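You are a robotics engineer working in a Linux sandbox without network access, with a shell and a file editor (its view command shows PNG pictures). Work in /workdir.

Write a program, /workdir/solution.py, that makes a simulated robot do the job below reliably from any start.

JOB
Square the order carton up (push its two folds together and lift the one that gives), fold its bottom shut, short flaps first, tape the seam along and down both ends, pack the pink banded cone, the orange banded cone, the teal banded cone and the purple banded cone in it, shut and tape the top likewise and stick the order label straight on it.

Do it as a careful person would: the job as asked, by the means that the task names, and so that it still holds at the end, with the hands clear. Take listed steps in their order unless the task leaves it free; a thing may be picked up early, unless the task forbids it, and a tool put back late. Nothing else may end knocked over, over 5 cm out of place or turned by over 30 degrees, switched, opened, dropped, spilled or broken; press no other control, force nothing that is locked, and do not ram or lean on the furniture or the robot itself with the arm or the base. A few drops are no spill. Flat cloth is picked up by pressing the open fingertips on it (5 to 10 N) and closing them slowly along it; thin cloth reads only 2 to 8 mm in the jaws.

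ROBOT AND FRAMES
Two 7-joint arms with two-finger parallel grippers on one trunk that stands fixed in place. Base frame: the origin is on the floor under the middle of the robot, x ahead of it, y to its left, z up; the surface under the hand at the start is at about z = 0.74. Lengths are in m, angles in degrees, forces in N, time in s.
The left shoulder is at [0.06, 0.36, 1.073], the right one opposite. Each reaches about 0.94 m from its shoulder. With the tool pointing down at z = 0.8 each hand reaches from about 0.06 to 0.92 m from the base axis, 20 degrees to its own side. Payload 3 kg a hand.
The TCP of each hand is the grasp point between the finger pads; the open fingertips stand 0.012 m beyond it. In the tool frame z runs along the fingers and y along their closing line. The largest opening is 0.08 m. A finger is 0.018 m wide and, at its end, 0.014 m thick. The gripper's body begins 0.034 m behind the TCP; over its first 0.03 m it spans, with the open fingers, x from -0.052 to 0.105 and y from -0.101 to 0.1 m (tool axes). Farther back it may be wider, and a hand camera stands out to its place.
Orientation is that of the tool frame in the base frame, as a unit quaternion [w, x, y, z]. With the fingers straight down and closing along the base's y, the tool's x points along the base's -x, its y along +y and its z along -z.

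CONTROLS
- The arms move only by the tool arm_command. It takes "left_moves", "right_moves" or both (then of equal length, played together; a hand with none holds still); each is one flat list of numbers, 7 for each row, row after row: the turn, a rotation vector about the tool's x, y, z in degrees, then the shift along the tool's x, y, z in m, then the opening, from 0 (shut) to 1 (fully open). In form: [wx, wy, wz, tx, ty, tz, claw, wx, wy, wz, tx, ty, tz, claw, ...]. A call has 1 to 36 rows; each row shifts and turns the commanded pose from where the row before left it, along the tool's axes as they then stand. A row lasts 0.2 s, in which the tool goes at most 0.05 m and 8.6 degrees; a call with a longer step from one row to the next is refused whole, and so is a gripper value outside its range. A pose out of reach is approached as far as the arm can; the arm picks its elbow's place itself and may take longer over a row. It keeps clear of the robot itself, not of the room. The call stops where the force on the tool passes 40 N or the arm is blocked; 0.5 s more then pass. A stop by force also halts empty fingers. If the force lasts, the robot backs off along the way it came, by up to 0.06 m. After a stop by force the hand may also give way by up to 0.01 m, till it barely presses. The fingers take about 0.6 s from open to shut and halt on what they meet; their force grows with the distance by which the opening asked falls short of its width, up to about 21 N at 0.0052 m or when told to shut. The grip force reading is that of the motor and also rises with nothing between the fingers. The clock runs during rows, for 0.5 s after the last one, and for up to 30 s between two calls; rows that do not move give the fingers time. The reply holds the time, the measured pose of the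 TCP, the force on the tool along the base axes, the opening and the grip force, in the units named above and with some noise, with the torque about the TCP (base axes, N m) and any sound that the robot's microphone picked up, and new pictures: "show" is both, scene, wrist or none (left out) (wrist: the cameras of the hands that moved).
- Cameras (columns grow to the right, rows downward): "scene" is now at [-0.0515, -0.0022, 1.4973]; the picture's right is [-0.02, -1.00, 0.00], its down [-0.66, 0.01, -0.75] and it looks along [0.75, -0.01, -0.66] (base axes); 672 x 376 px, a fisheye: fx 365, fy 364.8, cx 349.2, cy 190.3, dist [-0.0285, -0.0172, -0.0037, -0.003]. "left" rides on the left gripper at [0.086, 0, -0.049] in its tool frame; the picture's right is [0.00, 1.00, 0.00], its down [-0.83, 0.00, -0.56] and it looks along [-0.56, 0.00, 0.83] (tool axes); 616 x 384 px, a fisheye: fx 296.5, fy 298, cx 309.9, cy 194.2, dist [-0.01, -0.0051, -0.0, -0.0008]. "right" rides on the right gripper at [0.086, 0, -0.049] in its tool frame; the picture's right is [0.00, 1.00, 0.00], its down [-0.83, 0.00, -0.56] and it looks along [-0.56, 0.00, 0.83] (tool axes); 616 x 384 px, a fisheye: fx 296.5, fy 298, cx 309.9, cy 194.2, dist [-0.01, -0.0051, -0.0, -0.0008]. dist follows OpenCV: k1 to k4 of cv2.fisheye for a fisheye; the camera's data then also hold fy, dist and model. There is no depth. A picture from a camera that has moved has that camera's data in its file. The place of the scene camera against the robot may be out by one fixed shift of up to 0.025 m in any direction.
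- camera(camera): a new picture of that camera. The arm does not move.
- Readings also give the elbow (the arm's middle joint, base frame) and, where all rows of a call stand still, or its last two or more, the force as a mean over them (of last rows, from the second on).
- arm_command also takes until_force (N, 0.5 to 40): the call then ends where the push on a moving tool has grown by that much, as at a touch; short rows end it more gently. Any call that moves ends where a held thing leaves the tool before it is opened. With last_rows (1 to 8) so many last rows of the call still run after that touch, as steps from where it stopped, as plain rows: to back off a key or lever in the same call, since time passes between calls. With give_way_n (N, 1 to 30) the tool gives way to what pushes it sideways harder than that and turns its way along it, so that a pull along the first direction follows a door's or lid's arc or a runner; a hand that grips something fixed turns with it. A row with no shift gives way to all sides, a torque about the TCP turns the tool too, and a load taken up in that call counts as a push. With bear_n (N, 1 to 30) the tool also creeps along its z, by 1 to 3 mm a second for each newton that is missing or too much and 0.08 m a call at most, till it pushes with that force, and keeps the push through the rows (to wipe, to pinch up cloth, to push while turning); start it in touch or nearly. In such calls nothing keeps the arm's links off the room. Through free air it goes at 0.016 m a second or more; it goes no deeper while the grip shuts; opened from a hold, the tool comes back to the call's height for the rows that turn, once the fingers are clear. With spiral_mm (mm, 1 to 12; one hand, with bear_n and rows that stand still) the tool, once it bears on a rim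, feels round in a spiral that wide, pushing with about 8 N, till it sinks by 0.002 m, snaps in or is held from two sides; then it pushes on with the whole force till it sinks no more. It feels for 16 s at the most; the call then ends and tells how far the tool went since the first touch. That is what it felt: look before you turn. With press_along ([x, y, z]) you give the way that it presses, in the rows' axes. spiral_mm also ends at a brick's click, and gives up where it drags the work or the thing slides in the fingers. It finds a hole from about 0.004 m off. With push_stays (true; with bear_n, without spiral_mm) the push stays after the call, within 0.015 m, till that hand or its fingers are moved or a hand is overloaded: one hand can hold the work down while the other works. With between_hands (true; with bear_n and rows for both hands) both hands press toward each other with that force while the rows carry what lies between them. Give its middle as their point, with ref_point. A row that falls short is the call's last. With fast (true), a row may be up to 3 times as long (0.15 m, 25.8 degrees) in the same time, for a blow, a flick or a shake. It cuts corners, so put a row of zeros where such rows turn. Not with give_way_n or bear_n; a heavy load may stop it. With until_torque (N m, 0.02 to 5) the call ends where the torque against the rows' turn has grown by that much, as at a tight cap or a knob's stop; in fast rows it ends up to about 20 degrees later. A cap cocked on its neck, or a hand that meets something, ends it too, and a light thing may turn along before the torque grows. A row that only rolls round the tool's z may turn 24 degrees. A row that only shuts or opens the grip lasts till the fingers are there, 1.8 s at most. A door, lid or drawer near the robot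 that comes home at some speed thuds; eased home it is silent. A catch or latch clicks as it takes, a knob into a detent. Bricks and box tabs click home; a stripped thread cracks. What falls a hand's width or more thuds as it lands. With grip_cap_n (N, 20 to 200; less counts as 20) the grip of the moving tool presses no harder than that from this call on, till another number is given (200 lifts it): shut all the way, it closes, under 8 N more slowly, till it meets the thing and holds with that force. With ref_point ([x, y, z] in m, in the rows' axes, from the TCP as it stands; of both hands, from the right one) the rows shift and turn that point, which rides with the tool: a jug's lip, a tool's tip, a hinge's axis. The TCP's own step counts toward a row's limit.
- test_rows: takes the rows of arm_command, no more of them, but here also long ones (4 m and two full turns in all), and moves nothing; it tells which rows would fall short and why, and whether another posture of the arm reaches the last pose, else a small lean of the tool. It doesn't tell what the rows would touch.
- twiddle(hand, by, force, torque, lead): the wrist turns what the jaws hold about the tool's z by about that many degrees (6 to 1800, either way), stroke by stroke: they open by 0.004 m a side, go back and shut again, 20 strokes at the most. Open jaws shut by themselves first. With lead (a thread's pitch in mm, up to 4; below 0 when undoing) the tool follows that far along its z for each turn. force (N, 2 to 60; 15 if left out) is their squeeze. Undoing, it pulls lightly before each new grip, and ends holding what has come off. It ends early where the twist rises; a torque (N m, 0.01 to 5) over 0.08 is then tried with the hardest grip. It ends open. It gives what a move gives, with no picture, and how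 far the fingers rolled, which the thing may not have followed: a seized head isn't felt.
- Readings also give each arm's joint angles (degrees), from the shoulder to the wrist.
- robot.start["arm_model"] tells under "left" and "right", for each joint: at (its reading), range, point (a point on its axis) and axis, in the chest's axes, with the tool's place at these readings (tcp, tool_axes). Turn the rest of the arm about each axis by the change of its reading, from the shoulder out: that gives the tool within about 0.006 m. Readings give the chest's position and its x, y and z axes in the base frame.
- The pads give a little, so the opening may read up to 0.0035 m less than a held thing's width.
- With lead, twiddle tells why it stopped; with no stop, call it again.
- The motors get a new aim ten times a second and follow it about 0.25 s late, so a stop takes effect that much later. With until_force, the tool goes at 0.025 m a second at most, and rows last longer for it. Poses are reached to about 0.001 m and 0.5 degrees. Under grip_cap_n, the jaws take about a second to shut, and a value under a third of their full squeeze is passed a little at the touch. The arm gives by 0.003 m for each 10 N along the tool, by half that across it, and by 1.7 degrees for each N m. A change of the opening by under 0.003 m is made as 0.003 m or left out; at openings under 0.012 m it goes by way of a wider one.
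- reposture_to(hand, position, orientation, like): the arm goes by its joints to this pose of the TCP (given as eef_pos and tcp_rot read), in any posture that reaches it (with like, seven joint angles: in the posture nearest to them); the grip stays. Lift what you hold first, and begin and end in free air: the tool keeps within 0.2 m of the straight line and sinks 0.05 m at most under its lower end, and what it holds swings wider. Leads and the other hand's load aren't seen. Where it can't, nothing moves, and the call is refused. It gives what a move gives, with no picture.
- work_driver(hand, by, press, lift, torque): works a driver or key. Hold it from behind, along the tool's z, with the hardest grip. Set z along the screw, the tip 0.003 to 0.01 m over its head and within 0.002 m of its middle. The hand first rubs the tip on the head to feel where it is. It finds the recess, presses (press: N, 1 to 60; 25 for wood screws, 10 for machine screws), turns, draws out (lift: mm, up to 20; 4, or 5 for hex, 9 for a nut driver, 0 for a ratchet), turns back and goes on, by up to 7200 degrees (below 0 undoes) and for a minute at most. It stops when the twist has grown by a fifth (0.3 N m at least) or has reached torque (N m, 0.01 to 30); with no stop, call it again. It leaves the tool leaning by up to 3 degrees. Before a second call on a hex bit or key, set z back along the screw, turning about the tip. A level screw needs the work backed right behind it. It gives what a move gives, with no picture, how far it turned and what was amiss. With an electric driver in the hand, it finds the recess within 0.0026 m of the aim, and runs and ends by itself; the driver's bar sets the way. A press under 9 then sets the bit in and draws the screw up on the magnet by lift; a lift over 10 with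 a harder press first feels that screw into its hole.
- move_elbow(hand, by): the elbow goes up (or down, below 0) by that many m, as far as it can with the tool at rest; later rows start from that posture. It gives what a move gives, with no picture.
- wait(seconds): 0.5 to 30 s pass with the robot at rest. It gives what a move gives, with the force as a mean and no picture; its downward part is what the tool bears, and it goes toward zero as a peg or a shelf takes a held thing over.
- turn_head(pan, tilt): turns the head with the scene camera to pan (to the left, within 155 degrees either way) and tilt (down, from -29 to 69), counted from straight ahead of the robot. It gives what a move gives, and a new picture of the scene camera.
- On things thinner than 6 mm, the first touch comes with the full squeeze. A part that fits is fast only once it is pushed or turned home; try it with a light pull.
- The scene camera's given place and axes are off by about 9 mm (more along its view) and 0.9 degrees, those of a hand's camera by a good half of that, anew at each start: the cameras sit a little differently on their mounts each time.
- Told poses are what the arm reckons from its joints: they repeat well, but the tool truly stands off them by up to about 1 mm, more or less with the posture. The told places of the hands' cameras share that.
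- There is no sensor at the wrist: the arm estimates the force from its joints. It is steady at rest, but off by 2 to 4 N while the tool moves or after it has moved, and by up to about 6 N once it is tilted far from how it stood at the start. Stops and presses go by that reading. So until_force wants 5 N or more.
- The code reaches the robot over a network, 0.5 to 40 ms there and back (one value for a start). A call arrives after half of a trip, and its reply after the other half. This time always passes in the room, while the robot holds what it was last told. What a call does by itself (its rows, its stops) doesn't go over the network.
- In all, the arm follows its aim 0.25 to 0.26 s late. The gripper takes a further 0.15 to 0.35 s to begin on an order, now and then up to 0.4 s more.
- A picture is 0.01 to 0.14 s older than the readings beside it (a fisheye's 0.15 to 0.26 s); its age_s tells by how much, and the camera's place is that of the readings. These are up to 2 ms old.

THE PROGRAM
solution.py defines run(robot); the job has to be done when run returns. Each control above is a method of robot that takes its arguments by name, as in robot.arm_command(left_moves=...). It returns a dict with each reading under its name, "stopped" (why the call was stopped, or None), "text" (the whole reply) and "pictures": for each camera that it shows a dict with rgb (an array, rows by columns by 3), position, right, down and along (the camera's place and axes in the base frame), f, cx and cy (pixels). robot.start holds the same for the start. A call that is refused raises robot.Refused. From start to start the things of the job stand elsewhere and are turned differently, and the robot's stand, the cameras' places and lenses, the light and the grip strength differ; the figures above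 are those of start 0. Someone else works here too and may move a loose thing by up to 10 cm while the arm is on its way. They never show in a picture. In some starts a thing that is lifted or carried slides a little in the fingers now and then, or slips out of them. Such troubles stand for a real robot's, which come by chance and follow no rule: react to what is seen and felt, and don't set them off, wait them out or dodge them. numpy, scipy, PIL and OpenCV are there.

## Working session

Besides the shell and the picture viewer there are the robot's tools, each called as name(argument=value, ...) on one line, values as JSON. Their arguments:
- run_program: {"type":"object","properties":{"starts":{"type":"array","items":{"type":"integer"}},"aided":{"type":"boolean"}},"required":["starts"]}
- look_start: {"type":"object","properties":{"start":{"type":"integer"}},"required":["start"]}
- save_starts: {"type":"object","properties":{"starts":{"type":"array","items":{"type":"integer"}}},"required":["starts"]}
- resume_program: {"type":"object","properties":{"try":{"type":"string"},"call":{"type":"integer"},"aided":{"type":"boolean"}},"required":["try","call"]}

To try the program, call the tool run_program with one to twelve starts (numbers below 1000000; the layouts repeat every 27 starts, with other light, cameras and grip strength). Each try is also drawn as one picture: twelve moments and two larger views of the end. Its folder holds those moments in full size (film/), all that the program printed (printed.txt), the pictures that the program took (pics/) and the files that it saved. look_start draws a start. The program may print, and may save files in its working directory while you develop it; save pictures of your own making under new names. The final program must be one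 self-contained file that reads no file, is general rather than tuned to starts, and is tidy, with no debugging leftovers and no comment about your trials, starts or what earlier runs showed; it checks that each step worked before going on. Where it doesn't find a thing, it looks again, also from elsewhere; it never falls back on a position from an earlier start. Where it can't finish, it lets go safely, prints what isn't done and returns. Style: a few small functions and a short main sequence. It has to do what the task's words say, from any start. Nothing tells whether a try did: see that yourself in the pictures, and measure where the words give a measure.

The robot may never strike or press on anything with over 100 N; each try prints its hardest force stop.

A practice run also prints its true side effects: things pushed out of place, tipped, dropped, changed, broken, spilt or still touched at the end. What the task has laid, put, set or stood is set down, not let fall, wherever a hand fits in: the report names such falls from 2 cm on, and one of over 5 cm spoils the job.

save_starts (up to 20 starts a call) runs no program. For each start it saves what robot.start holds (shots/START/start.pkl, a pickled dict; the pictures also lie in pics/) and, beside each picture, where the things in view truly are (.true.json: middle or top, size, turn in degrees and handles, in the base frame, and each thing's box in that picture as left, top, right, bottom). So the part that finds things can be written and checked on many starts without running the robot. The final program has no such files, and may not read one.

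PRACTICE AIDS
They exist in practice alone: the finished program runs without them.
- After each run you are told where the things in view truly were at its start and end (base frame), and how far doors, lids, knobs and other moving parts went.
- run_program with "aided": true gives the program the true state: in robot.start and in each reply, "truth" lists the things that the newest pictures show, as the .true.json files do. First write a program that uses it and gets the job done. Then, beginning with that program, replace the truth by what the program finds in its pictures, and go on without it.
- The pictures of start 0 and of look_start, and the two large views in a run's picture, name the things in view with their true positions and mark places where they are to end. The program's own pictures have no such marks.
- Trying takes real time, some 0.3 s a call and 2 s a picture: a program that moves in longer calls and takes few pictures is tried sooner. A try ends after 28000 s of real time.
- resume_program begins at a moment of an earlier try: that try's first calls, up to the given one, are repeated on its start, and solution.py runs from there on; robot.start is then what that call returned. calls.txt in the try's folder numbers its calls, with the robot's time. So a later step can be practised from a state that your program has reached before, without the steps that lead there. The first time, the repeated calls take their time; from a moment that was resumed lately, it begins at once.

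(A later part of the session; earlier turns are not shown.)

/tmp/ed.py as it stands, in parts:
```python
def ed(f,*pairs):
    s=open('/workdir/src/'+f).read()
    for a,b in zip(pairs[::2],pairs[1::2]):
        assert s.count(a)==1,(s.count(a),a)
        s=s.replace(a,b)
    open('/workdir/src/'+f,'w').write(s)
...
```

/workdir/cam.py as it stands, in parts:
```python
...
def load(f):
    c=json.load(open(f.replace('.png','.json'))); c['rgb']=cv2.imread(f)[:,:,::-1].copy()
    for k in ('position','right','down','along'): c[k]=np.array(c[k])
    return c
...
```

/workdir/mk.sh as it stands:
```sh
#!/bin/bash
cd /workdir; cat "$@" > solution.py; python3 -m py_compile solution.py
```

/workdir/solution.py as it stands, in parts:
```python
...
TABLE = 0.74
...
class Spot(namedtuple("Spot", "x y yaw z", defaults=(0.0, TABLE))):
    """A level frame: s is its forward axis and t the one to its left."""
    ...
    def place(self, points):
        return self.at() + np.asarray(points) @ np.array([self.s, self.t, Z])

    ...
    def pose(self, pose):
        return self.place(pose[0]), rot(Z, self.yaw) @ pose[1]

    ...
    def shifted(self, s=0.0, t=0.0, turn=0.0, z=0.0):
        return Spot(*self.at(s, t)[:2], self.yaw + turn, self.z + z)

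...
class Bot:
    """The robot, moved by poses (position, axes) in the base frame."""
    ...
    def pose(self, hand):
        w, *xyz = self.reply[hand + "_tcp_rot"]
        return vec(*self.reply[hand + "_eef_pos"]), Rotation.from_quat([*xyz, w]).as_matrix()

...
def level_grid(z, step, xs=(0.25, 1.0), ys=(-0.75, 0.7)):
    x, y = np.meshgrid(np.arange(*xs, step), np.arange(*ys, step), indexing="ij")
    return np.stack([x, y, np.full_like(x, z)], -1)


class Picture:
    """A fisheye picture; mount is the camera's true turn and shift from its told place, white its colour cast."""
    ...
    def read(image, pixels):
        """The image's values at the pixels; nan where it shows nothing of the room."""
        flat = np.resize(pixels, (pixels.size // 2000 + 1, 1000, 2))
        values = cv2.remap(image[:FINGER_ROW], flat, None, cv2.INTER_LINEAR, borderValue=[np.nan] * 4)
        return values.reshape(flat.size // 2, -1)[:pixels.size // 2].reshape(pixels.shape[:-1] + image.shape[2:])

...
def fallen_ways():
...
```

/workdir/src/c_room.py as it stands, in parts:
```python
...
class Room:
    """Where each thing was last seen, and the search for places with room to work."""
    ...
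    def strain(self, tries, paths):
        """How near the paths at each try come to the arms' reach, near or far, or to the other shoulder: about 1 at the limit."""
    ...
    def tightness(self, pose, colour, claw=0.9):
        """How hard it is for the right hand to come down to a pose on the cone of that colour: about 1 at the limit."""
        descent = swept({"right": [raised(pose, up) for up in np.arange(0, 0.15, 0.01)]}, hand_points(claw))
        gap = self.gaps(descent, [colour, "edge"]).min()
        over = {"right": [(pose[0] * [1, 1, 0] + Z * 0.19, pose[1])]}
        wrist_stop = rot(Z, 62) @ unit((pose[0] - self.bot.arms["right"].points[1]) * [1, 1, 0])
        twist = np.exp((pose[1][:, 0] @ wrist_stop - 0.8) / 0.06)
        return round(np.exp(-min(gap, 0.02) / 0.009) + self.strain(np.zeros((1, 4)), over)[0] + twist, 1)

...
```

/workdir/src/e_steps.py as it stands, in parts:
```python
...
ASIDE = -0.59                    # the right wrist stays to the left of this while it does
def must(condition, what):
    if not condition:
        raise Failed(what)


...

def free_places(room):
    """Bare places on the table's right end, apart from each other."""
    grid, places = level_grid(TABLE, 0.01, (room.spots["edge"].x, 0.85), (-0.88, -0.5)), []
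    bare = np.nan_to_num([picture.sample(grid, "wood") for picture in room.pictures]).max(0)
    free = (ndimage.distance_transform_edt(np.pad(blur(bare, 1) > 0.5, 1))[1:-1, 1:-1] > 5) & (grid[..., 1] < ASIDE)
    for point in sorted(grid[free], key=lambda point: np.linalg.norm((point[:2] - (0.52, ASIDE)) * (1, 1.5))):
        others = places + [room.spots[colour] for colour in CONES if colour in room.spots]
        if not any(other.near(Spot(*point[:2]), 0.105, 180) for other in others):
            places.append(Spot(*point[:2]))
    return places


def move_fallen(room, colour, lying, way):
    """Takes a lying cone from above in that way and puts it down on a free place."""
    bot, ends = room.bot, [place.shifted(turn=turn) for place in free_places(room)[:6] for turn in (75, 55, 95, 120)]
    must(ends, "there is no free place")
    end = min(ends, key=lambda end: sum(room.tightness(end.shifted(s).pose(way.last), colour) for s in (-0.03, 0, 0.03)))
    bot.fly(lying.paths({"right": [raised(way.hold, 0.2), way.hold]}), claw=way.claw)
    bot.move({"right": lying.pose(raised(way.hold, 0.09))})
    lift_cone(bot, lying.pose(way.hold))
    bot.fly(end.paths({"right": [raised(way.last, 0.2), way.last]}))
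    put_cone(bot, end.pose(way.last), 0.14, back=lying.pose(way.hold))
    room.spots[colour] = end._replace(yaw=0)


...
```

```bash
cd /workdir; cat /tmp/ed.py; python3 - <<'EOF'
exec(open('/tmp/ed.py').read())
ed('c_room.py', '''        over = {"right": [(pose[0] * [1, 1, 0] + Z * 0.19, pose[1])]}
''', '''        ends = {"right": [(pose[0] * [1, 1, 0] + Z * z, pose[1]) for z in (pose[0][2] - TABLE, 0.19)]}
''', 'self.strain(np.zeros((1, 4)), over)', 'self.strain(np.zeros((1, 4)), ends)')
ed('e_steps.py', '''def free_places(room):
    """Bare places on the table's right end, apart from each other."""
    grid, places = level_grid(TABLE, 0.01, (room.spots["edge"].x, 0.85), (-0.88, -0.5)), []
''', '''def free_places(room, leftmost=ASIDE):
    """Bare places toward the table's right end, apart from each other."""
    grid, places = level_grid(TABLE, 0.01, (room.spots["edge"].x, 0.85), (-0.88, -0.2)), []
''', '(grid[..., 1] < ASIDE)', '(grid[..., 1] < leftmost)',
'''    bot, ends = room.bot, [place.shifted(turn=turn) for place in free_places(room)[:6] for turn in (75, 55, 95, 120)]
    must(ends, "there is no free place")
    end = min(ends, key=lambda end: sum(room.tightness(end.shifted(s).pose(way.last), colour) for s in (-0.03, 0, 0.03)))
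''', '''    bot, ends = room.bot, [place.shifted(turn=turn) for place in free_places(room, -0.33)[:10] for turn in (75, 55, 95, 120)]
    must(ends, "there is no free place")
    end = min(ends, key=lambda end: 5 * abs(end.y - ASIDE) + sum(room.tightness(end.shifted(s).pose(way.last), colour)
                                                                 for s in (-0.03, 0, 0.03)))
''')
EOF
./mk.sh src/[a-z]_*.py; cat > /tmp/chk.py <<'EOF'
import pickle, glob, sys, time
exec(open('/workdir/solution.py').read())
class R: pass
r = R(); r.start = pickle.load(open('/workdir/shots/0/start.pkl', 'rb'))
bot = Bot(r); room = Room(bot)
d = '/workdir/runs/118_start4057/'
st = pickle.load(open(d + 'st_pack.pkl', 'rb')); room.spots = {k: Spot(*v) for k, v in st['spots'].items()}
def pics(a, b):
    out = []
    for n in range(a, b + 1):
        p = pickle.load(open(glob.glob(d + 'p%03d_*' % n)[0], 'rb')); out.append(Picture(p['data'], p['mount'], p['white']))
    return out
room.spots['open carton'] = Spot(0.606, 0.092, 17.2)
for rng, own in (((71, 76), Spot(.8, -.11)), ((79, 84), Spot(.55, -.78))):
    room.pictures = pics(*rng); room.spots['pink'] = own
    print({k: np.round(v[:3], 2) for k, v in room.spots.items()})
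    print('aside', [np.round(p[:2], 2).tolist() for p in free_places(room)])
    t = time.time()
    for way in (fallen_ways()[0], fallen_ways()[6]):
        ends = [place.shifted(turn=turn) for place in free_places(room, -0.33)[:10] for turn in (75, 55, 95, 120)]
        cs = [(round(5 * abs(end.y - ASIDE) + sum(room.tightness(end.shifted(s).pose(way.last), 'pink') for s in (-0.03, 0, 0.03)), 2), np.round(end[:3], 2).tolist()) for end in ends]
        print(way.stands, sorted(cs)[:6])
    print(time.time() - t)
    print(room.tightness(Spot(.79, -.71, 75).pose(fallen_ways()[0].last), 'pink'))
EOF
python3 /tmp/chk.py
```

```text
def ed(f,*pairs):
    s=open('/workdir/src/'+f).read()
    for a,b in zip(pairs[::2],pairs[1::2]):
        assert s.count(a)==1,(s.count(a),a)
        s=s.replace(a,b)
    open('/workdir/src/'+f,'w').write(s)
def redef(f,name,new):
    import re
    s=open('/workdir/src/'+f).read(); m=re.search(r'^( *)def %s\(.*\n(?:(?:\1 .*)?\n)*'%name,s,re.M); assert m,name
    tail=m.group(0)[len(m.group(0).rstrip('\n')):]
    open('/workdir/src/'+f,'w').write(s[:m.start()]+new.strip('\n')+tail+s[m.end():])
{'edge': array([0.49, 0.  , 0.  ]), 'leaflet': array([ 0.97, -0.1 ,  6.23]), 'gun': array([ 0.86,  0.22, -0.46]), 'label': array([  0.78,  -0.35, -11.82]), 'carton': array([5.900e-01, 2.000e-02, 2.021e+01]), 'pink': array([ 0.8 , -0.11,  0.  ]), 'orange': array([ 0.58, -0.7 ,  0.  ]), 'teal': array([ 0.65, -0.6 ,  0.  ]), 'purple': array([ 0.54, -0.6 ,  0.  ]), 'open carton': array([ 0.61,  0.09, 17.2 ])}
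aside [[0.76, -0.6], [0.68, -0.74], [0.54, -0.8], [0.79, -0.71], [0.75, -0.82]]
True [(np.float64(1.25), [0.54, -0.4, 55.0]), (np.float64(1.35), [0.54, -0.8, 55.0]), (np.float64(1.55), [0.74, -0.7, 55.0]), (np.float64(2.35), [0.65, -0.4, 55.0]), (np.float64(2.55), [0.54, -0.4, 75.0]), (np.float64(2.9), [0.66, -0.77, 55.0])]
False [(np.float64(0.95), [0.58, -0.5, 120.0]), (np.float64(1.25), [0.54, -0.4, 120.0]), (np.float64(1.35), [0.58, -0.5, 95.0]), (np.float64(1.45), [0.74, -0.7, 95.0]), (np.float64(3.15), [0.69, -0.5, 120.0]), (np.float64(3.25), [0.69, -0.5, 95.0])]
0.1456446647644043
148.5
{'edge': array([0.49, 0.  , 0.  ]), 'leaflet': array([ 0.97, -0.1 ,  6.23]), 'gun': array([ 0.86,  0.22, -0.46]), 'label': array([  0.78,  -0.35, -11.82]), 'carton': array([5.900e-01, 2.000e-02, 2.021e+01]), 'pink': array([ 0.55, -0.78,  0.  ]), 'orange': array([ 0.58, -0.7 ,  0.  ]), 'teal': array([ 0.65, -0.6 ,  0.  ]), 'purple': array([ 0.54, -0.6 ,  0.  ]), 'open carton': array([ 0.61,  0.09, 17.2 ])}
aside [[0.76, -0.6], [0.68, -0.74], [0.79, -0.71], [0.75, -0.82]]
True [(np.float64(1.25), [0.54, -0.4, 55.0]), (np.float64(1.55), [0.74, -0.7, 55.0]), (np.float64(2.35), [0.65, -0.4, 55.0]), (np.float64(2.55), [0.54, -0.4, 75.0]), (np.float64(2.9), [0.66, -0.77, 55.0]), (np.float64(2.95), [0.65, -0.4, 75.0])]
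False [(np.float64(0.95), [0.58, -0.5, 120.0]), (np.float64(1.25), [0.54, -0.4, 120.0]), (np.float64(1.35), [0.58, -0.5, 95.0]), (np.float64(1.45), [0.74, -0.7, 95.0]), (np.float64(3.15), [0.69, -0.5, 120.0]), (np.float64(3.25), [0.69, -0.5, 95.0])]
0.13023710250854492
148.5
```

run_program(starts=[4059,4060,4061,4062,4063,4064,4065,4066,4067,4068,4069,4070])

```text
start 4059: the program ran to its end; ended at 1440 s after 748 calls; force stops 0; side effects: none; picture: runs/119_start4059/film.png
truly, at the start (base frame, m): pink banded cone middle [0.563, -0.225, 0.787], turned 136.0 degrees; order carton inside top [0.614, 0.083, 0.818], turned -116.0 degrees; orange banded cone middle [0.577, -0.301, 0.787], turned -166.0 degrees; teal banded cone middle [0.631, -0.235, 0.787], turned 1.0 degrees; purple banded cone middle [0.681, -0.331, 0.787], turned -144.0 degrees; order label middle [0.739, -0.197, 0.815], turned -101.0 degrees; order carton left bottom flap middle [0.591, 0.127, 0.748], turned to 0.0 degrees (shut 90.0, open 0.0); order carton front bottom flap middle [0.574, 0.102, 0.742], turned to 0.0 degrees (shut 90.0, open 0.0); order carton left wall middle [0.676, 0.086, 0.748], turned to 2.0 degrees (shut 90.0, open 0.0); red tape gun middle [0.657, 0.328, 0.769], turned 2.0 degrees; order carton left top flap middle [0.762, 0.044, 0.748], turned to 0.0 degrees (shut 90.0, open 0.0); order carton back bottom flap middle [0.509, -0.033, 0.751], turned to 0.0 degrees (shut 90.0, open 0.0); order carton front top flap middle [0.752, 0.016, 0.742], turned to 0.0 degrees (shut 90.0, open 0.0); order carton back wall middle [0.598, -0.076, 0.751], turned to 178.0 degrees (shut 90.0, open 0.0); order carton right bottom flap middle [0.499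, -0.062, 0.744], turned to -0.0 degrees (shut 90.0, open 0.0); label feeder middle [0.764, -0.202, 0.777], turned -101.0 degrees
truly, at the end (base frame, m): order carton middle [0.528, 0.086, 0.802], turned 11.0 degrees; order label middle [0.553, -0.026, 0.865], turned -81.0 degrees; order carton front top flap middle [0.536, 0.049, 0.863], turned to 90.2 degrees (shut 90.0, open 0.0); order carton back top flap middle [0.545, -0.028, 0.863], turned to 90.3 degrees (shut 90.0, open 0.0); order carton left top flap middle [0.473, -0.004, 0.859], turned to 90.0 degrees (shut 90.0, open 0.0); order carton right top flap middle [0.608, 0.024, 0.859], turned to 90.0 degrees (shut 90.0, open 0.0); order carton back wall middle [0.553, -0.066, 0.802], turned to 88.2 degrees (shut 90.0, open 0.0)
truly, parts that move: order carton left bottom flap turns from 90 (shut) to 0 (open) degrees: 0 at the start, 0 to 99.1 on the way, 89.7 at the end; order carton front bottom flap turns from 90 (shut) to 0 (open) degrees: 0 at the start, -1.4 to 90.3 on the way, 90 at the end; order carton left wall turns from 90 (shut) to 0 (open) degrees: 2 at the start, 2 to 135 on the way, 91.8 at the end; order carton left top flap turns from 90 (shut) to 0 (open) degrees: 0 at the start, -24.6 to 90.5 on the way, 90 at the end; order carton back bottom flap turns from 90 (shut) to 0 (open) degrees: 0 at the start, -17.3 to 90.3 on the way, 90 at the end; order carton front top flap turns from 90 (shut) to 0 (open) degrees: 0 at the start, -48.5 to 90.4 on the way, 90.2 at the end; order carton back wall turns from 90 (shut) to 0 (open) degrees: 178 at the start, 45 to 178 on the way, 88.2 at the end; order carton right bottom flap turns from 90 (shut) to 0 (open) degrees: -0 at the start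, -0 to 99.4 on the way, 89.7 at the end

start 4060: the program ran to its end; ended at 1341 s after 682 calls; force stops 0; side effects: none; picture: runs/119_start4060/film.png
truly, at the start (base frame, m): pink banded cone middle [0.542, -0.283, 0.787], turned 2.0 degrees; order carton inside top [0.455, 0.2, 0.818], turned -79.0 degrees; orange banded cone middle [0.469, -0.262, 0.787], turned 142.0 degrees; teal banded cone middle [0.419, -0.171, 0.787], turned 25.0 degrees; purple banded cone middle [0.653, -0.239, 0.787], turned 153.0 degrees; order label middle [0.564, -0.107, 0.815], turned -87.0 degrees; label feeder middle [0.59, -0.106, 0.777], turned -87.0 degrees; leaflet middle [0.865, 0.222, 0.873], turned -86.0 degrees; order carton back top flap middle [0.634, 0.081, 0.751], turned to 0.0 degrees (shut 90.0, open 0.0); order carton front top flap middle [0.606, 0.229, 0.742], turned to 0.0 degrees (shut 90.0, open 0.0); order carton left top flap middle [0.597, 0.258, 0.748], turned to 0.0 degrees (shut 90.0, open 0.0); order carton back wall middle [0.537, 0.063, 0.751], turned to 178.0 degrees (shut 90.0, open 0.0); order carton left wall middle [0.503, 0.24, 0.748], turned to 2.0 degrees (shut 90.0, open 0.0); order carton right wall middle [0.542, 0.033, 0.744], turned to 2.0 degrees (shut 90.0, open 0.0); order carton back bottom flap middle [0.439, 0.045, 0.751], turned to 0.0 degrees (shut 90.0, open 0.0); order carton left bottom flap middle [0.41, 0.222, 0.748], turned to 0.0 degrees (shut 90.0, open 0.0)
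truly, at the end (base frame, m): order carton middle [0.47, 0.214, 0.802], turned 6.0 degrees; order label middle [0.481, 0.1, 0.865], turned -85.0 degrees; order carton front top flap middle [0.474, 0.176, 0.863], turned to 90.2 degrees (shut 90.0, open 0.0); order carton right top flap middle [0.544, 0.146, 0.859], turned to 90.0 degrees (shut 90.0, open 0.0); order carton back top flap middle [0.477, 0.099, 0.863], turned to 90.3 degrees (shut 90.0, open 0.0); order carton left top flap middle [0.407, 0.129, 0.859], turned to 90.0 degrees (shut 90.0, open 0.0); order carton left wall middle [0.369, 0.126, 0.802], turned to 91.7 degrees (shut 90.0, open 0.0); order carton back wall middle [0.481, 0.061, 0.802], turned to 88.3 degrees (shut 90.0, open 0.0); label feeder middle [0.588, -0.107, 0.777], turned -88.0 degrees
truly, parts that move: order carton back top flap turns from 90 (shut) to 0 (open) degrees: 0 at the start, -49.2 to 90.4 on the way, 90.3 at the end; order carton front top flap turns from 90 (shut) to 0 (open) degrees: 0 at the start, -48.8 to 90.4 on the way, 90.2 at the end; order carton left top flap turns from 90 (shut) to 0 (open) degrees: 0 at the start, -25.3 to 90.5 on the way, 90 at the end; order carton back wall turns from 90 (shut) to 0 (open) degrees: 178 at the start, 45 to 178 on the way, 88.3 at the end; order carton left wall turns from 90 (shut) to 0 (open) degrees: 2 at the start, 2 to 135 on the way, 91.7 at the end; order carton right wall turns from 90 (shut) to 0 (open) degrees: 2 at the start, 2 to 135 on the way, 91.7 at the end; order carton back bottom flap turns from 90 (shut) to 0 (open) degrees: 0 at the start, -23.3 to 90.3 on the way, 90 at the end; order carton left bottom flap turns from 90 (shut) to 0 (open) degrees: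 0 at the start, 0 to 98.2 on the way, 89.7 at the end

start 4061: the program ran to its end; ended at 1251 s after 638 calls; force stops 0; side effects: none; picture: runs/119_start4061/film.png
truly, at the start (base frame, m): pink banded cone middle [0.427, -0.252, 0.787], turned 176.0 degrees; order carton inside top [0.495, 0.058, 0.819], turned -60.0 degrees; orange banded cone middle [0.565, -0.37, 0.787], turned -93.0 degrees; teal banded cone middle [0.516, -0.248, 0.787], turned 4.0 degrees; purple banded cone middle [0.46, -0.337, 0.787], turned -170.0 degrees; order label middle [0.713, -0.316, 0.815], turned -71.0 degrees; order carton back top flap middle [0.703, 0.005, 0.751], turned to 0.0 degrees (shut 90.0, open 0.0); order carton back wall middle [0.617, -0.044, 0.751], turned to 178.0 degrees (shut 90.0, open 0.0); order carton front top flap middle [0.629, 0.135, 0.742], turned to -0.0 degrees (shut 90.0, open 0.0); order carton left top flap middle [0.61, 0.159, 0.748], turned to 0.0 degrees (shut 90.0, open 0.0); order carton left wall middle [0.528, 0.112, 0.748], turned to 2.0 degrees (shut 90.0, open 0.0); order carton back bottom flap middle [0.532, -0.094, 0.751], turned to 0.0 degrees (shut 90.0, open 0.0); order carton right bottom flap middle [0.55, -0.118, 0.744], turned to -0.0 degrees (shut 90.0, open 0.0); order carton front bottom flap middle [0.457, 0.036, 0.742], turned to -0.0 degrees (shut 90.0, open 0.0); order carton left bottom flap middle [0.445, 0.064, 0.748], turned to 0.0 degrees (shut 90.0, open 0.0); red tape gun middle [0.617, 0.289, 0.769], turned 0.0 degrees
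truly, at the end (base frame, m): order carton middle [0.48, 0.058, 0.802], turned 10.0 degrees; order label middle [0.502, -0.052, 0.865], turned -82.0 degrees; order carton back top flap middle [0.495, -0.056, 0.863], turned to 90.3 degrees (shut 90.0, open 0.0); order carton front top flap middle [0.486, 0.021, 0.863], turned to 90.2 degrees (shut 90.0, open 0.0); order carton left top flap middle [0.423, -0.03, 0.859], turned to 90.0 degrees (shut 90.0, open 0.0); order carton back wall middle [0.501, -0.094, 0.802], turned to 88.5 degrees (shut 90.0, open 0.0); order carton right top flap middle [0.558, -0.005, 0.859], turned to 90.0 degrees (shut 90.0, open 0.0); red tape gun middle [0.617, 0.292, 0.769], turned 0.0 degrees
truly, parts that move: order carton back top flap turns from 90 (shut) to 0 (open) degrees: 0 at the start, -48.7 to 90.4 on the way, 90.3 at the end; order carton back wall turns from 90 (shut) to 0 (open) degrees: 178 at the start, 45 to 178 on the way, 88.5 at the end; order carton front top flap turns from 90 (shut) to 0 (open) degrees: -0 at the start, -48.6 to 90.4 on the way, 90.2 at the end; order carton left top flap turns from 90 (shut) to 0 (open) degrees: 0 at the start, -23 to 90.8 on the way, 90 at the end; order carton left wall turns from 90 (shut) to 0 (open) degrees: 2 at the start, 2 to 135 on the way, 91.5 at the end; order carton back bottom flap turns from 90 (shut) to 0 (open) degrees: 0 at the start, -22.3 to 90.3 on the way, 90 at the end; order carton right bottom flap turns from 90 (shut) to 0 (open) degrees: -0 at the start, -0 to 97.7 on the way, 89.7 at the end; order carton front bottom flap turns from 90 (shut) to 0 (open) degrees: -0 at the start, -1.2 to 90.3 on the way, 90 at the end

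start 4062: the program ran to its end; ended at 1768 s after 908 calls; force stops 0; side effects: none; picture: runs/119_start4062/film.png
truly, at the start (base frame, m): pink banded cone middle [0.499, -0.146, 0.787], turned 137.0 degrees; order carton inside top [0.473, 0.18, 0.818], turned -94.0 degrees; orange banded cone middle [0.355, -0.334, 0.787], turned -144.0 degrees; teal banded cone middle [0.395, -0.179, 0.787], turned -158.0 degrees; purple banded cone middle [0.484, -0.325, 0.787], turned -40.0 degrees; order label middle [0.609, -0.153, 0.815], turned -82.0 degrees; order carton left top flap middle [0.624, 0.2, 0.748], turned to 0.0 degrees (shut 90.0, open 0.0); order carton left wall middle [0.529, 0.206, 0.748], turned to 2.0 degrees (shut 90.0, open 0.0); order carton front top flap middle [0.626, 0.17, 0.742], turned to 0.0 degrees (shut 90.0, open 0.0); leaflet middle [0.799, 0.23, 0.873], turned -103.0 degrees; order carton left bottom flap middle [0.435, 0.213, 0.748], turned to 0.0 degrees (shut 90.0, open 0.0); order carton front bottom flap middle [0.429, 0.183, 0.742], turned to 0.0 degrees (shut 90.0, open 0.0); order carton back top flap middle [0.616, 0.02, 0.751], turned to 0.0 degrees (shut 90.0, open 0.0); order carton back wall middle [0.517, 0.027, 0.751], turned to 178.0 degrees (shut 90.0, open 0.0); red tape gun middle [0.485, 0.379, 0.769], turned 4.0 degrees; order carton right wall middle [0.515, -0.003, 0.744], turned to 2.0 degrees (shut 90.0, open 0.0)
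truly, at the end (base frame, m): order carton middle [0.437, 0.092, 0.802], turned 1.0 degrees; order label middle [0.438, -0.021, 0.865], turned -90.0 degrees; order carton front top flap middle [0.437, 0.054, 0.863], turned to 90.2 degrees (shut 90.0, open 0.0); order carton back top flap middle [0.434, -0.024, 0.863], turned to 90.3 degrees (shut 90.0, open 0.0); order carton right top flap middle [0.504, 0.017, 0.859], turned to 90.0 degrees (shut 90.0, open 0.0); red tape gun middle [0.484, 0.379, 0.769], turned 3.0 degrees; order carton left top flap middle [0.367, 0.013, 0.859], turned to 90.0 degrees (shut 90.0, open 0.0); order carton back wall middle [0.434, -0.062, 0.802], turned to 88.5 degrees (shut 90.0, open 0.0); label feeder middle [0.635, -0.149, 0.777], turned -82.0 degrees
truly, parts that move: order carton left top flap turns from 90 (shut) to 0 (open) degrees: 0 at the start, -23.6 to 90.6 on the way, 90 at the end; order carton left wall turns from 90 (shut) to 0 (open) degrees: 2 at the start, 2 to 135 on the way, 91.5 at the end; order carton front top flap turns from 90 (shut) to 0 (open) degrees: 0 at the start, -48.9 to 90.4 on the way, 90.2 at the end; order carton left bottom flap turns from 90 (shut) to 0 (open) degrees: 0 at the start, -0.2 to 95.3 on the way, 89.7 at the end; order carton front bottom flap turns from 90 (shut) to 0 (open) degrees: 0 at the start, -1.2 to 90.3 on the way, 90 at the end; order carton back top flap turns from 90 (shut) to 0 (open) degrees: 0 at the start, -49 to 90.4 on the way, 90.3 at the end; order carton back wall turns from 90 (shut) to 0 (open) degrees: 178 at the start, 45 to 178 on the way, 88.5 at the end; order carton right wall turns from 90 (shut) to 0 (open) degrees: 2 at the start, 2 to 135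 on the way, 91.5 at the end

start 4063: the program did not end by itself; ended at 223 s after 145 calls; force stops 0; side effects: none; picture: runs/119_start4063/film.png
truly, at the start (base frame, m): pink banded cone middle [0.393, -0.251, 0.787], turned -165.0 degrees; order carton inside top [0.549, 0.302, 0.818], turned -100.0 degrees; orange banded cone middle [0.414, -0.073, 0.787], turned 6.0 degrees; teal banded cone middle [0.513, -0.015, 0.787], turned -6.0 degrees; purple banded cone middle [0.552, -0.255, 0.787], turned -31.0 degrees; order label middle [0.619, -0.06, 0.815], turned -99.0 degrees; order carton left wall middle [0.608, 0.322, 0.748], turned to 2.0 degrees (shut 90.0, open 0.0); order carton left top flap middle [0.701, 0.306, 0.748], turned to 0.0 degrees (shut 90.0, open 0.0); order carton front top flap middle [0.7, 0.276, 0.742], turned to 0.0 degrees (shut 90.0, open 0.0); order carton back wall middle [0.577, 0.145, 0.751], turned to 178.0 degrees (shut 90.0, open 0.0); order carton back top flap middle [0.674, 0.128, 0.751], turned to 0.0 degrees (shut 90.0, open 0.0); label feeder middle [0.645, -0.065, 0.777], turned -99.0 degrees; leaflet middle [0.847, 0.077, 0.873], turned -96.0 degrees; order carton left bottom flap middle [0.514, 0.339, 0.748], turned to 0.0 degrees (shut 90.0, open 0.0); order carton right wall middle [0.572, 0.115, 0.744], turned to 2.0 degrees (shut 90.0, open 0.0); order carton front bottom flap middle [0.505, 0.31, 0.742], turned to 0.0 degrees (shut 90.0, open 0.0)
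truly, at the end (base frame, m): pink banded cone middle [0.516, -0.601, 0.787], turned -165.0 degrees; order carton inside top [0.488, 0.196, 0.818], turned -130.0 degrees; orange banded cone middle [0.405, -0.6, 0.787], turned 6.0 degrees; teal banded cone middle [0.555, -0.701, 0.787], turned -5.0 degrees; purple banded cone middle [0.625, -0.602, 0.787], turned -37.0 degrees; order label middle [0.619, -0.06, 0.815], turned -99.0 degrees; order carton left bottom flap middle [0.477, 0.246, 0.748], turned to 0.0 degrees (shut 90.0, open 0.0); order carton back top flap middle [0.508, -0.017, 0.751], turned to 0.0 degrees (shut 90.0, open 0.0); label feeder middle [0.645, -0.065, 0.777], turned -99.0 degrees
truly, parts that move: order carton left wall turns from 90 (shut) to 0 (open) degrees: 2 at the start, 2 to 2 on the way, 2 at the end; order carton left top flap turns from 90 (shut) to 0 (open) degrees: 0 at the start, 0 to 0 on the way, 0 at the end; order carton front top flap turns from 90 (shut) to 0 (open) degrees: 0 at the start, 0 to 0.1 on the way, 0.1 at the end; order carton back wall turns from 90 (shut) to 0 (open) degrees: 178 at the start, 178 to 178 on the way, 178 at the end; order carton back top flap turns from 90 (shut) to 0 (open) degrees: 0 at the start, 0 to 0 on the way, 0 at the end; order carton left bottom flap turns from 90 (shut) to 0 (open) degrees: 0 at the start, 0 to 0 on the way, 0 at the end; order carton right wall turns from 90 (shut) to 0 (open) degrees: 2 at the start, 2 to 2 on the way, 2 at the end; order carton front bottom flap turns from 90 (shut) to 0 (open) degrees: 0 at the start, 0 to 0.1 on the way, 0.1 at the end

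start 4064: the program ran to its end; ended at 1345 s after 674 calls; force stops 0; side effects: none; picture: runs/119_start4064/film.png
truly, at the start (base frame, m): pink banded cone middle [0.506, -0.135, 0.787], turned -85.0 degrees; order carton inside top [0.63, 0.201, 0.818], turned -79.0 degrees; orange banded cone middle [0.681, -0.1, 0.787], turned 25.0 degrees; teal banded cone middle [0.743, -0.256, 0.787], turned 69.0 degrees; purple banded cone middle [0.606, -0.114, 0.787], turned 114.0 degrees; order label middle [0.793, -0.107, 0.815], turned -99.0 degrees; order carton left bottom flap middle [0.585, 0.223, 0.748], turned to 0.0 degrees (shut 90.0, open 0.0); order carton front bottom flap middle [0.586, 0.192, 0.742], turned to 0.0 degrees (shut 90.0, open 0.0); order carton back bottom flap middle [0.614, 0.045, 0.751], turned to 0.0 degrees (shut 90.0, open 0.0); order carton left wall middle [0.678, 0.241, 0.748], turned to 2.0 degrees (shut 90.0, open 0.0); order carton back wall middle [0.712, 0.064, 0.751], turned to 178.0 degrees (shut 90.0, open 0.0); order carton left top flap middle [0.771, 0.258, 0.748], turned to 0.0 degrees (shut 90.0, open 0.0); order carton front top flap middle [0.781, 0.229, 0.742], turned to 0.0 degrees (shut 90.0, open 0.0); label feeder middle [0.818, -0.111, 0.777], turned -99.0 degrees; order carton back top flap middle [0.809, 0.082, 0.751], turned to 0.0 degrees (shut 90.0, open 0.0); red tape gun middle [0.655, 0.424, 0.769], turned -6.0 degrees
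truly, at the end (base frame, m): order carton middle [0.545, 0.16, 0.802], turned 11.0 degrees; order label middle [0.572, 0.047, 0.865], turned -79.0 degrees; order carton front top flap middle [0.553, 0.122, 0.863], turned to 90.2 degrees (shut 90.0, open 0.0); order carton left top flap middle [0.491, 0.07, 0.859], turned to 90.0 degrees (shut 90.0, open 0.0); order carton right top flap middle [0.626, 0.098, 0.859], turned to 90.0 degrees (shut 90.0, open 0.0); order carton back top flap middle [0.564, 0.046, 0.863], turned to 90.3 degrees (shut 90.0, open 0.0); order carton left wall middle [0.454, 0.063, 0.802], turned to 91.1 degrees (shut 90.0, open 0.0)
truly, parts that move: order carton left bottom flap turns from 90 (shut) to 0 (open) degrees: 0 at the start, 0 to 96.1 on the way, 89.7 at the end; order carton front bottom flap turns from 90 (shut) to 0 (open) degrees: 0 at the start, -1.2 to 90.3 on the way, 90 at the end; order carton back bottom flap turns from 90 (shut) to 0 (open) degrees: 0 at the start, -24.5 to 90.4 on the way, 90 at the end; order carton left wall turns from 90 (shut) to 0 (open) degrees: 2 at the start, 2 to 135 on the way, 91.1 at the end; order carton back wall turns from 90 (shut) to 0 (open) degrees: 178 at the start, 45 to 178 on the way, 88.9 at the end; order carton left top flap turns from 90 (shut) to 0 (open) degrees: 0 at the start, -22.7 to 91.1 on the way, 90 at the end; order carton front top flap turns from 90 (shut) to 0 (open) degrees: 0 at the start, -49 to 90.4 on the way, 90.2 at the end; order carton back top flap turns from 90 (shut) to 0 (open) degrees: 0 at the start, -48.2 to 90.4 on the way, 90.3 at the end

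start 4065: the program ran to its end; ended at 1668 s after 909 calls; force stops 0; side effects: none; picture: runs/119_start4065/film.png
truly, at the start (base frame, m): pink banded cone middle [0.478, -0.234, 0.787], turned -130.0 degrees; order carton inside top [0.516, 0.137, 0.818], turned -88.0 degrees; orange banded cone middle [0.562, -0.394, 0.787], turned -152.0 degrees; teal banded cone middle [0.733, -0.346, 0.787], turned 143.0 degrees; purple banded cone middle [0.771, -0.168, 0.787], turned 122.0 degrees; order label middle [0.612, -0.196, 0.815], turned -113.0 degrees; label feeder middle [0.636, -0.207, 0.777], turned -113.0 degrees; order carton left bottom flap middle [0.474, 0.166, 0.748], turned to 0.0 degrees (shut 90.0, open 0.0); order carton front bottom flap middle [0.472, 0.135, 0.742], turned to 0.0 degrees (shut 90.0, open 0.0); order carton left wall middle [0.569, 0.169, 0.748], turned to 2.0 degrees (shut 90.0, open 0.0); order carton back bottom flap middle [0.477, -0.014, 0.751], turned to 0.0 degrees (shut 90.0, open 0.0); order carton back wall middle [0.576, -0.011, 0.751], turned to 178.0 degrees (shut 90.0, open 0.0); order carton right bottom flap middle [0.482, -0.044, 0.744], turned to -0.0 degrees (shut 90.0, open 0.0); order carton right wall middle [0.577, -0.041, 0.744], turned to 2.0 degrees (shut 90.0, open 0.0); order carton left top flap middle [0.664, 0.173, 0.748], turned to 0.0 degrees (shut 90.0, open 0.0); order carton front top flap middle [0.669, 0.143, 0.742], turned to 0.0 degrees (shut 90.0, open 0.0)
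truly, at the end (base frame, m): order carton middle [0.503, 0.142, 0.802], turned 1.0 degrees; order label middle [0.505, 0.028, 0.865], turned -90.0 degrees; order carton front top flap middle [0.503, 0.103, 0.863], turned to 90.2 degrees (shut 90.0, open 0.0); order carton right top flap middle [0.571, 0.067, 0.859], turned to 90.0 degrees (shut 90.0, open 0.0); order carton left top flap middle [0.433, 0.062, 0.859], turned to 90.0 degrees (shut 90.0, open 0.0); order carton back top flap middle [0.501, 0.026, 0.863], turned to 90.3 degrees (shut 90.0, open 0.0); label feeder middle [0.636, -0.207, 0.777], turned -113.0 degrees; red tape gun middle [0.587, 0.339, 0.769], turned 6.0 degrees; order carton left wall middle [0.395, 0.063, 0.802], turned to 91.6 degrees (shut 90.0, open 0.0)
truly, parts that move: order carton left bottom flap turns from 90 (shut) to 0 (open) degrees: 0 at the start, 0 to 98.2 on the way, 89.7 at the end; order carton front bottom flap turns from 90 (shut) to 0 (open) degrees: 0 at the start, -1.4 to 90.3 on the way, 90 at the end; order carton left wall turns from 90 (shut) to 0 (open) degrees: 2 at the start, 2 to 135 on the way, 91.6 at the end; order carton back bottom flap turns from 90 (shut) to 0 (open) degrees: 0 at the start, -26.3 to 90.3 on the way, 90 at the end; order carton back wall turns from 90 (shut) to 0 (open) degrees: 178 at the start, 45 to 178 on the way, 88.4 at the end; order carton right bottom flap turns from 90 (shut) to 0 (open) degrees: -0 at the start, -0 to 99.1 on the way, 89.7 at the end; order carton right wall turns from 90 (shut) to 0 (open) degrees: 2 at the start, 2 to 135 on the way, 91.6 at the end; order carton left top flap turns from 90 (shut) to 0 (open) degrees: 0 at the start, -22.8 to 90.5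 on the way, 90 at the end

start 4066: the program ran to its end; ended at 1227 s after 640 calls; force stops 0; side effects: none; picture: runs/119_start4066/film.png
truly, at the start (base frame, m): pink banded cone middle [0.682, -0.276, 0.787], turned -107.0 degrees; order carton inside top [0.6, 0.175, 0.818], turned -90.0 degrees; orange banded cone middle [0.563, -0.308, 0.787], turned 139.0 degrees; teal banded cone middle [0.482, -0.264, 0.787], turned 120.0 degrees; purple banded cone middle [0.495, -0.177, 0.787], turned -10.0 degrees; order label middle [0.765, -0.175, 0.815], turned -90.0 degrees; order carton back bottom flap middle [0.556, 0.025, 0.751], turned to 0.0 degrees (shut 90.0, open 0.0); order carton front bottom flap middle [0.556, 0.175, 0.742], turned to 0.0 degrees (shut 90.0, open 0.0); order carton left bottom flap middle [0.56, 0.205, 0.748], turned to 0.0 degrees (shut 90.0, open 0.0); order carton right bottom flap middle [0.56, -0.005, 0.744], turned to -0.0 degrees (shut 90.0, open 0.0); order carton back wall middle [0.655, 0.025, 0.751], turned to 178.0 degrees (shut 90.0, open 0.0); order carton left wall middle [0.655, 0.205, 0.748], turned to 2.0 degrees (shut 90.0, open 0.0); order carton right wall middle [0.655, -0.005, 0.744], turned to 2.0 degrees (shut 90.0, open 0.0); order carton back top flap middle [0.754, 0.025, 0.751], turned to 0.0 degrees (shut 90.0, open 0.0); order carton left top flap middle [0.75, 0.205, 0.748], turned to 0.0 degrees (shut 90.0, open 0.0); order carton front top flap middle [0.754, 0.175, 0.742], turned to 0.0 degrees (shut 90.0, open 0.0)
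truly, at the end (base frame, m): order carton middle [0.535, 0.112, 0.802], turned 12.0 degrees; order label middle [0.564, 0.004, 0.865], turned -79.0 degrees; order carton front top flap middle [0.544, 0.075, 0.863], turned to 90.2 degrees (shut 90.0, open 0.0); order carton right top flap middle [0.617, 0.053, 0.859], turned to 90.0 degrees (shut 90.0, open 0.0); order carton left top flap middle [0.483, 0.021, 0.859], turned to 90.0 degrees (shut 90.0, open 0.0); order carton back top flap middle [0.556, -0.001, 0.863], turned to 90.3 degrees (shut 90.0, open 0.0); order carton back wall middle [0.564, -0.039, 0.802], turned to 88.5 degrees (shut 90.0, open 0.0)
truly, parts that move: order carton back bottom flap turns from 90 (shut) to 0 (open) degrees: 0 at the start, -23.6 to 90.3 on the way, 90 at the end; order carton front bottom flap turns from 90 (shut) to 0 (open) degrees: 0 at the start, -1.1 to 90.3 on the way, 90 at the end; order carton left bottom flap turns from 90 (shut) to 0 (open) degrees: 0 at the start, 0 to 92.7 on the way, 89.7 at the end; order carton right bottom flap turns from 90 (shut) to 0 (open) degrees: -0 at the start, -0 to 92.8 on the way, 89.7 at the end; order carton back wall turns from 90 (shut) to 0 (open) degrees: 178 at the start, 45 to 178 on the way, 88.5 at the end; order carton left wall turns from 90 (shut) to 0 (open) degrees: 2 at the start, 2 to 135 on the way, 91.5 at the end; order carton right wall turns from 90 (shut) to 0 (open) degrees: 2 at the start, 2 to 135 on the way, 91.5 at the end; order carton back top flap turns from 90 (shut) to 0 (open) degrees: 0 at the start, -48.7 to 90.3 on the way, 90.3 at the end

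start 4067: the program ran to its end; ended at 1250 s after 653 calls; force stops 0; side effects: none; picture: runs/119_start4067/film.png
truly, at the start (base frame, m): pink banded cone middle [0.471, -0.115, 0.787], turned 165.0 degrees; order carton inside top [0.498, 0.253, 0.818], turned -103.0 degrees; orange banded cone middle [0.595, -0.182, 0.787], turned 171.0 degrees; teal banded cone middle [0.622, -0.306, 0.787], turned 141.0 degrees; purple banded cone middle [0.429, -0.214, 0.787], turned -130.0 degrees; order label middle [0.711, -0.159, 0.815], turned -115.0 degrees; order carton left wall middle [0.558, 0.27, 0.748], turned to 2.0 degrees (shut 90.0, open 0.0); order carton left top flap middle [0.65, 0.248, 0.748], turned to 0.0 degrees (shut 90.0, open 0.0); order carton front top flap middle [0.647, 0.218, 0.742], turned to 0.0 degrees (shut 90.0, open 0.0); order carton left bottom flap middle [0.465, 0.292, 0.748], turned to 0.0 degrees (shut 90.0, open 0.0); red tape gun middle [0.614, 0.441, 0.769], turned 2.0 degrees; order carton front bottom flap middle [0.455, 0.263, 0.742], turned to 0.0 degrees (shut 90.0, open 0.0); order carton back wall middle [0.517, 0.095, 0.751], turned to 178.0 degrees (shut 90.0, open 0.0); order carton back top flap middle [0.613, 0.072, 0.751], turned to 0.0 degrees (shut 90.0, open 0.0); order carton right wall middle [0.51, 0.065, 0.744], turned to 2.0 degrees (shut 90.0, open 0.0); order carton back bottom flap middle [0.421, 0.117, 0.751], turned to 0.0 degrees (shut 90.0, open 0.0)
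truly, at the end (base frame, m): order carton middle [0.51, 0.163, 0.802], turned 7.0 degrees; order label middle [0.53, 0.051, 0.865], turned -83.0 degrees; order carton front top flap middle [0.515, 0.125, 0.863], turned to 90.2 degrees (shut 90.0, open 0.0); order carton right top flap middle [0.587, 0.096, 0.859], turned to 90.0 degrees (shut 90.0, open 0.0); order carton left top flap middle [0.451, 0.077, 0.859], turned to 90.0 degrees (shut 90.0, open 0.0); order carton back top flap middle [0.522, 0.048, 0.863], turned to 90.3 degrees (shut 90.0, open 0.0); order carton left wall middle [0.413, 0.073, 0.802], turned to 91.1 degrees (shut 90.0, open 0.0)
truly, parts that move: order carton left wall turns from 90 (shut) to 0 (open) degrees: 2 at the start, 2 to 135 on the way, 91.1 at the end; order carton left top flap turns from 90 (shut) to 0 (open) degrees: 0 at the start, -22.7 to 91.6 on the way, 90 at the end; order carton front top flap turns from 90 (shut) to 0 (open) degrees: 0 at the start, -48.9 to 90.4 on the way, 90.2 at the end; order carton left bottom flap turns from 90 (shut) to 0 (open) degrees: 0 at the start, 0 to 98.5 on the way, 89.7 at the end; order carton front bottom flap turns from 90 (shut) to 0 (open) degrees: 0 at the start, -1.3 to 90.3 on the way, 90 at the end; order carton back wall turns from 90 (shut) to 0 (open) degrees: 178 at the start, 45 to 178 on the way, 88.9 at the end; order carton back top flap turns from 90 (shut) to 0 (open) degrees: 0 at the start, -48.5 to 90.4 on the way, 90.3 at the end; order carton right wall turns from 90 (shut) to 0 (open) degrees: 2 at the start, 2 to 135 on the way, 91.1 at the end

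start 4068: the program ran to its end; ended at 1308 s after 649 calls; force stops 0; side effects: none; picture: runs/119_start4068/film.png
truly, at the start (base frame, m): pink banded cone middle [0.455, -0.083, 0.787], turned 139.0 degrees; order carton inside top [0.402, 0.271, 0.818], turned -93.0 degrees; orange banded cone middle [0.583, -0.242, 0.787], turned -137.0 degrees; teal banded cone middle [0.364, -0.031, 0.787], turned -119.0 degrees; purple banded cone middle [0.369, -0.171, 0.787], turned 125.0 degrees; order label middle [0.599, -0.057, 0.815], turned -85.0 degrees; order carton left top flap middle [0.554, 0.293, 0.748], turned to 0.0 degrees (shut 90.0, open 0.0); order carton left wall middle [0.459, 0.298, 0.748], turned to 2.0 degrees (shut 90.0, open 0.0); label feeder middle [0.625, -0.055, 0.777], turned -85.0 degrees; order carton front top flap middle [0.556, 0.262, 0.742], turned to 0.0 degrees (shut 90.0, open 0.0); order carton back top flap middle [0.547, 0.113, 0.751], turned to 0.0 degrees (shut 90.0, open 0.0); order carton left bottom flap middle [0.364, 0.304, 0.748], turned to 0.0 degrees (shut 90.0, open 0.0); order carton back wall middle [0.448, 0.119, 0.751], turned to 178.0 degrees (shut 90.0, open 0.0); order carton front bottom flap middle [0.358, 0.274, 0.742], turned to 0.0 degrees (shut 90.0, open 0.0); red tape gun middle [0.479, 0.473, 0.769], turned 3.0 degrees; order carton right top flap middle [0.541, 0.083, 0.744], turned to -0.0 degrees (shut 90.0, open 0.0)
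truly, at the end (base frame, m): order carton middle [0.434, 0.194, 0.802], turned 0.0 degrees; order label middle [0.439, 0.081, 0.865], turned -90.0 degrees; order carton front top flap middle [0.434, 0.156, 0.863], turned to 90.2 degrees (shut 90.0, open 0.0); order carton right top flap middle [0.5, 0.118, 0.859], turned to 90.0 degrees (shut 90.0, open 0.0); order carton back top flap middle [0.43, 0.079, 0.863], turned to 90.3 degrees (shut 90.0, open 0.0); order carton left top flap middle [0.363, 0.116, 0.859], turned to 90.0 degrees (shut 90.0, open 0.0); order carton left wall middle [0.325, 0.117, 0.802], turned to 91.7 degrees (shut 90.0, open 0.0); order carton back wall middle [0.43, 0.04, 0.802], turned to 88.3 degrees (shut 90.0, open 0.0)
truly, parts that move: order carton left top flap turns from 90 (shut) to 0 (open) degrees: 0 at the start, -23.7 to 90.7 on the way, 90 at the end; order carton left wall turns from 90 (shut) to 0 (open) degrees: 2 at the start, 2 to 135 on the way, 91.7 at the end; order carton front top flap turns from 90 (shut) to 0 (open) degrees: 0 at the start, -48.7 to 90.4 on the way, 90.2 at the end; order carton back top flap turns from 90 (shut) to 0 (open) degrees: 0 at the start, -49 to 90.4 on the way, 90.3 at the end; order carton left bottom flap turns from 90 (shut) to 0 (open) degrees: 0 at the start, 0 to 96.8 on the way, 89.7 at the end; order carton back wall turns from 90 (shut) to 0 (open) degrees: 178 at the start, 45 to 178 on the way, 88.3 at the end; order carton front bottom flap turns from 90 (shut) to 0 (open) degrees: 0 at the start, -1.4 to 90.4 on the way, 90 at the end; order carton right top flap turns from 90 (shut) to 0 (open) degrees: -0 at the start, -25 to 90.7 on the way, 90 at the end

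start 4069: the program ran to its end; ended at 1359 s after 674 calls; force stops 0; side effects: none; picture: runs/119_start4069/film.png
truly, at the start (base frame, m): pink banded cone middle [0.559, -0.261, 0.787], turned -96.0 degrees; order carton inside top [0.646, 0.192, 0.818], turned -97.0 degrees; orange banded cone middle [0.577, -0.172, 0.787], turned -125.0 degrees; teal banded cone middle [0.856, -0.019, 0.787], turned -150.0 degrees; purple banded cone middle [0.722, -0.284, 0.787], turned 23.0 degrees; order label middle [0.77, -0.173, 0.815], turned -81.0 degrees; order carton left bottom flap middle [0.609, 0.227, 0.748], turned to 0.0 degrees (shut 90.0, open 0.0); order carton front bottom flap middle [0.602, 0.197, 0.742], turned to 0.0 degrees (shut 90.0, open 0.0); order carton left wall middle [0.703, 0.215, 0.748], turned to 2.0 degrees (shut 90.0, open 0.0); order carton back bottom flap middle [0.584, 0.048, 0.751], turned to 0.0 degrees (shut 90.0, open 0.0); red tape gun middle [0.719, 0.382, 0.769], turned 0.0 degrees; order carton left top flap middle [0.798, 0.204, 0.748], turned to 0.0 degrees (shut 90.0, open 0.0); order carton back wall middle [0.682, 0.037, 0.751], turned to 178.0 degrees (shut 90.0, open 0.0); order carton right bottom flap middle [0.585, 0.018, 0.744], turned to -0.0 degrees (shut 90.0, open 0.0); order carton front top flap middle [0.798, 0.174, 0.742], turned to 0.0 degrees (shut 90.0, open 0.0); order carton right wall middle [0.679, 0.007, 0.744], turned to 2.0 degrees (shut 90.0, open 0.0)
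truly, at the end (base frame, m): order carton middle [0.564, 0.187, 0.802], turned 19.0 degrees; order label middle [0.606, 0.081, 0.865], turned -71.0 degrees; order carton front top flap middle [0.576, 0.15, 0.863], turned to 90.2 degrees (shut 90.0, open 0.0); order carton left top flap middle [0.523, 0.09, 0.859], turned to 90.0 degrees (shut 90.0, open 0.0); order carton right top flap middle [0.652, 0.137, 0.859], turned to 90.0 degrees (shut 90.0, open 0.0); order carton back top flap middle [0.599, 0.076, 0.863], turned to 90.3 degrees (shut 90.0, open 0.0); order carton left wall middle [0.487, 0.079, 0.802], turned to 91.0 degrees (shut 90.0, open 0.0)
truly, parts that move: order carton left bottom flap turns from 90 (shut) to 0 (open) degrees: 0 at the start, 0 to 90.2 on the way, 89.7 at the end; order carton front bottom flap turns from 90 (shut) to 0 (open) degrees: 0 at the start, -1.3 to 90.3 on the way, 90 at the end; order carton left wall turns from 90 (shut) to 0 (open) degrees: 2 at the start, 2 to 135 on the way, 91 at the end; order carton back bottom flap turns from 90 (shut) to 0 (open) degrees: 0 at the start, -22.1 to 90.3 on the way, 90 at the end; order carton left top flap turns from 90 (shut) to 0 (open) degrees: 0 at the start, -24 to 91.5 on the way, 90 at the end; order carton back wall turns from 90 (shut) to 0 (open) degrees: 178 at the start, 45 to 178 on the way, 89 at the end; order carton right bottom flap turns from 90 (shut) to 0 (open) degrees: -0 at the start, -0 to 90.2 on the way, 89.7 at the end; order carton front top flap turns from 90 (shut) to 0 (open) degrees: 0 at the start, -48.5 to 90.4 on the way, 90.2 at the end

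start 4070: the program ran to its end; ended at 1307 s after 672 calls; force stops 0; side effects: none; picture: runs/119_start4070/film.png
truly, at the start (base frame, m): pink banded cone middle [0.502, -0.121, 0.787], turned -145.0 degrees; order carton inside top [0.454, 0.202, 0.818], turned -76.0 degrees; orange banded cone middle [0.49, -0.202, 0.787], turned 15.0 degrees; teal banded cone middle [0.394, -0.083, 0.787], turned 59.0 degrees; purple banded cone middle [0.563, -0.231, 0.787], turned -97.0 degrees; order label middle [0.658, -0.116, 0.815], turned -76.0 degrees; order carton left wall middle [0.499, 0.245, 0.748], turned to 2.0 degrees (shut 90.0, open 0.0); order carton left top flap middle [0.591, 0.269, 0.748], turned to 0.0 degrees (shut 90.0, open 0.0); label feeder middle [0.683, -0.109, 0.777], turned -76.0 degrees; order carton front top flap middle [0.603, 0.241, 0.742], turned to 0.0 degrees (shut 90.0, open 0.0); order carton back wall middle [0.544, 0.071, 0.751], turned to 178.0 degrees (shut 90.0, open 0.0); order carton left bottom flap middle [0.407, 0.222, 0.748], turned to 0.0 degrees (shut 90.0, open 0.0); order carton back top flap middle [0.64, 0.095, 0.751], turned to 0.0 degrees (shut 90.0, open 0.0); order carton front bottom flap middle [0.411, 0.192, 0.742], turned to 0.0 degrees (shut 90.0, open 0.0); order carton right wall middle [0.552, 0.042, 0.744], turned to 2.0 degrees (shut 90.0, open 0.0); order carton back bottom flap middle [0.448, 0.046, 0.751], turned to 0.0 degrees (shut 90.0, open 0.0)
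truly, at the end (base frame, m): order carton middle [0.463, 0.086, 0.802], turned 13.0 degrees; order label middle [0.491, -0.026, 0.865], turned -77.0 degrees; order carton front top flap middle [0.472, 0.049, 0.863], turned to 90.2 degrees (shut 90.0, open 0.0); order carton back top flap middle [0.486, -0.027, 0.863], turned to 90.3 degrees (shut 90.0, open 0.0); order carton right top flap middle [0.546, 0.028, 0.859], turned to 90.0 degrees (shut 90.0, open 0.0); order carton left top flap middle [0.412, -0.005, 0.859], turned to 90.0 degrees (shut 90.0, open 0.0); order carton back wall middle [0.495, -0.064, 0.802], turned to 88.8 degrees (shut 90.0, open 0.0)
truly, parts that move: order carton left wall turns from 90 (shut) to 0 (open) degrees: 2 at the start, 2 to 135 on the way, 91.2 at the end; order carton left top flap turns from 90 (shut) to 0 (open) degrees: 0 at the start, -23.6 to 91.3 on the way, 90 at the end; order carton front top flap turns from 90 (shut) to 0 (open) degrees: 0 at the start, -48.6 to 90.4 on the way, 90.2 at the end; order carton back wall turns from 90 (shut) to 0 (open) degrees: 178 at the start, 45 to 178 on the way, 88.8 at the end; order carton left bottom flap turns from 90 (shut) to 0 (open) degrees: 0 at the start, 0 to 96 on the way, 89.7 at the end; order carton back top flap turns from 90 (shut) to 0 (open) degrees: 0 at the start, -48.8 to 90.4 on the way, 90.3 at the end; order carton front bottom flap turns from 90 (shut) to 0 (open) degrees: 0 at the start, -1.4 to 90.4 on the way, 90 at the end; order carton right wall turns from 90 (shut) to 0 (open) degrees: 2 at the start, 2 to 135 on the way, 91.2 at the end
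```

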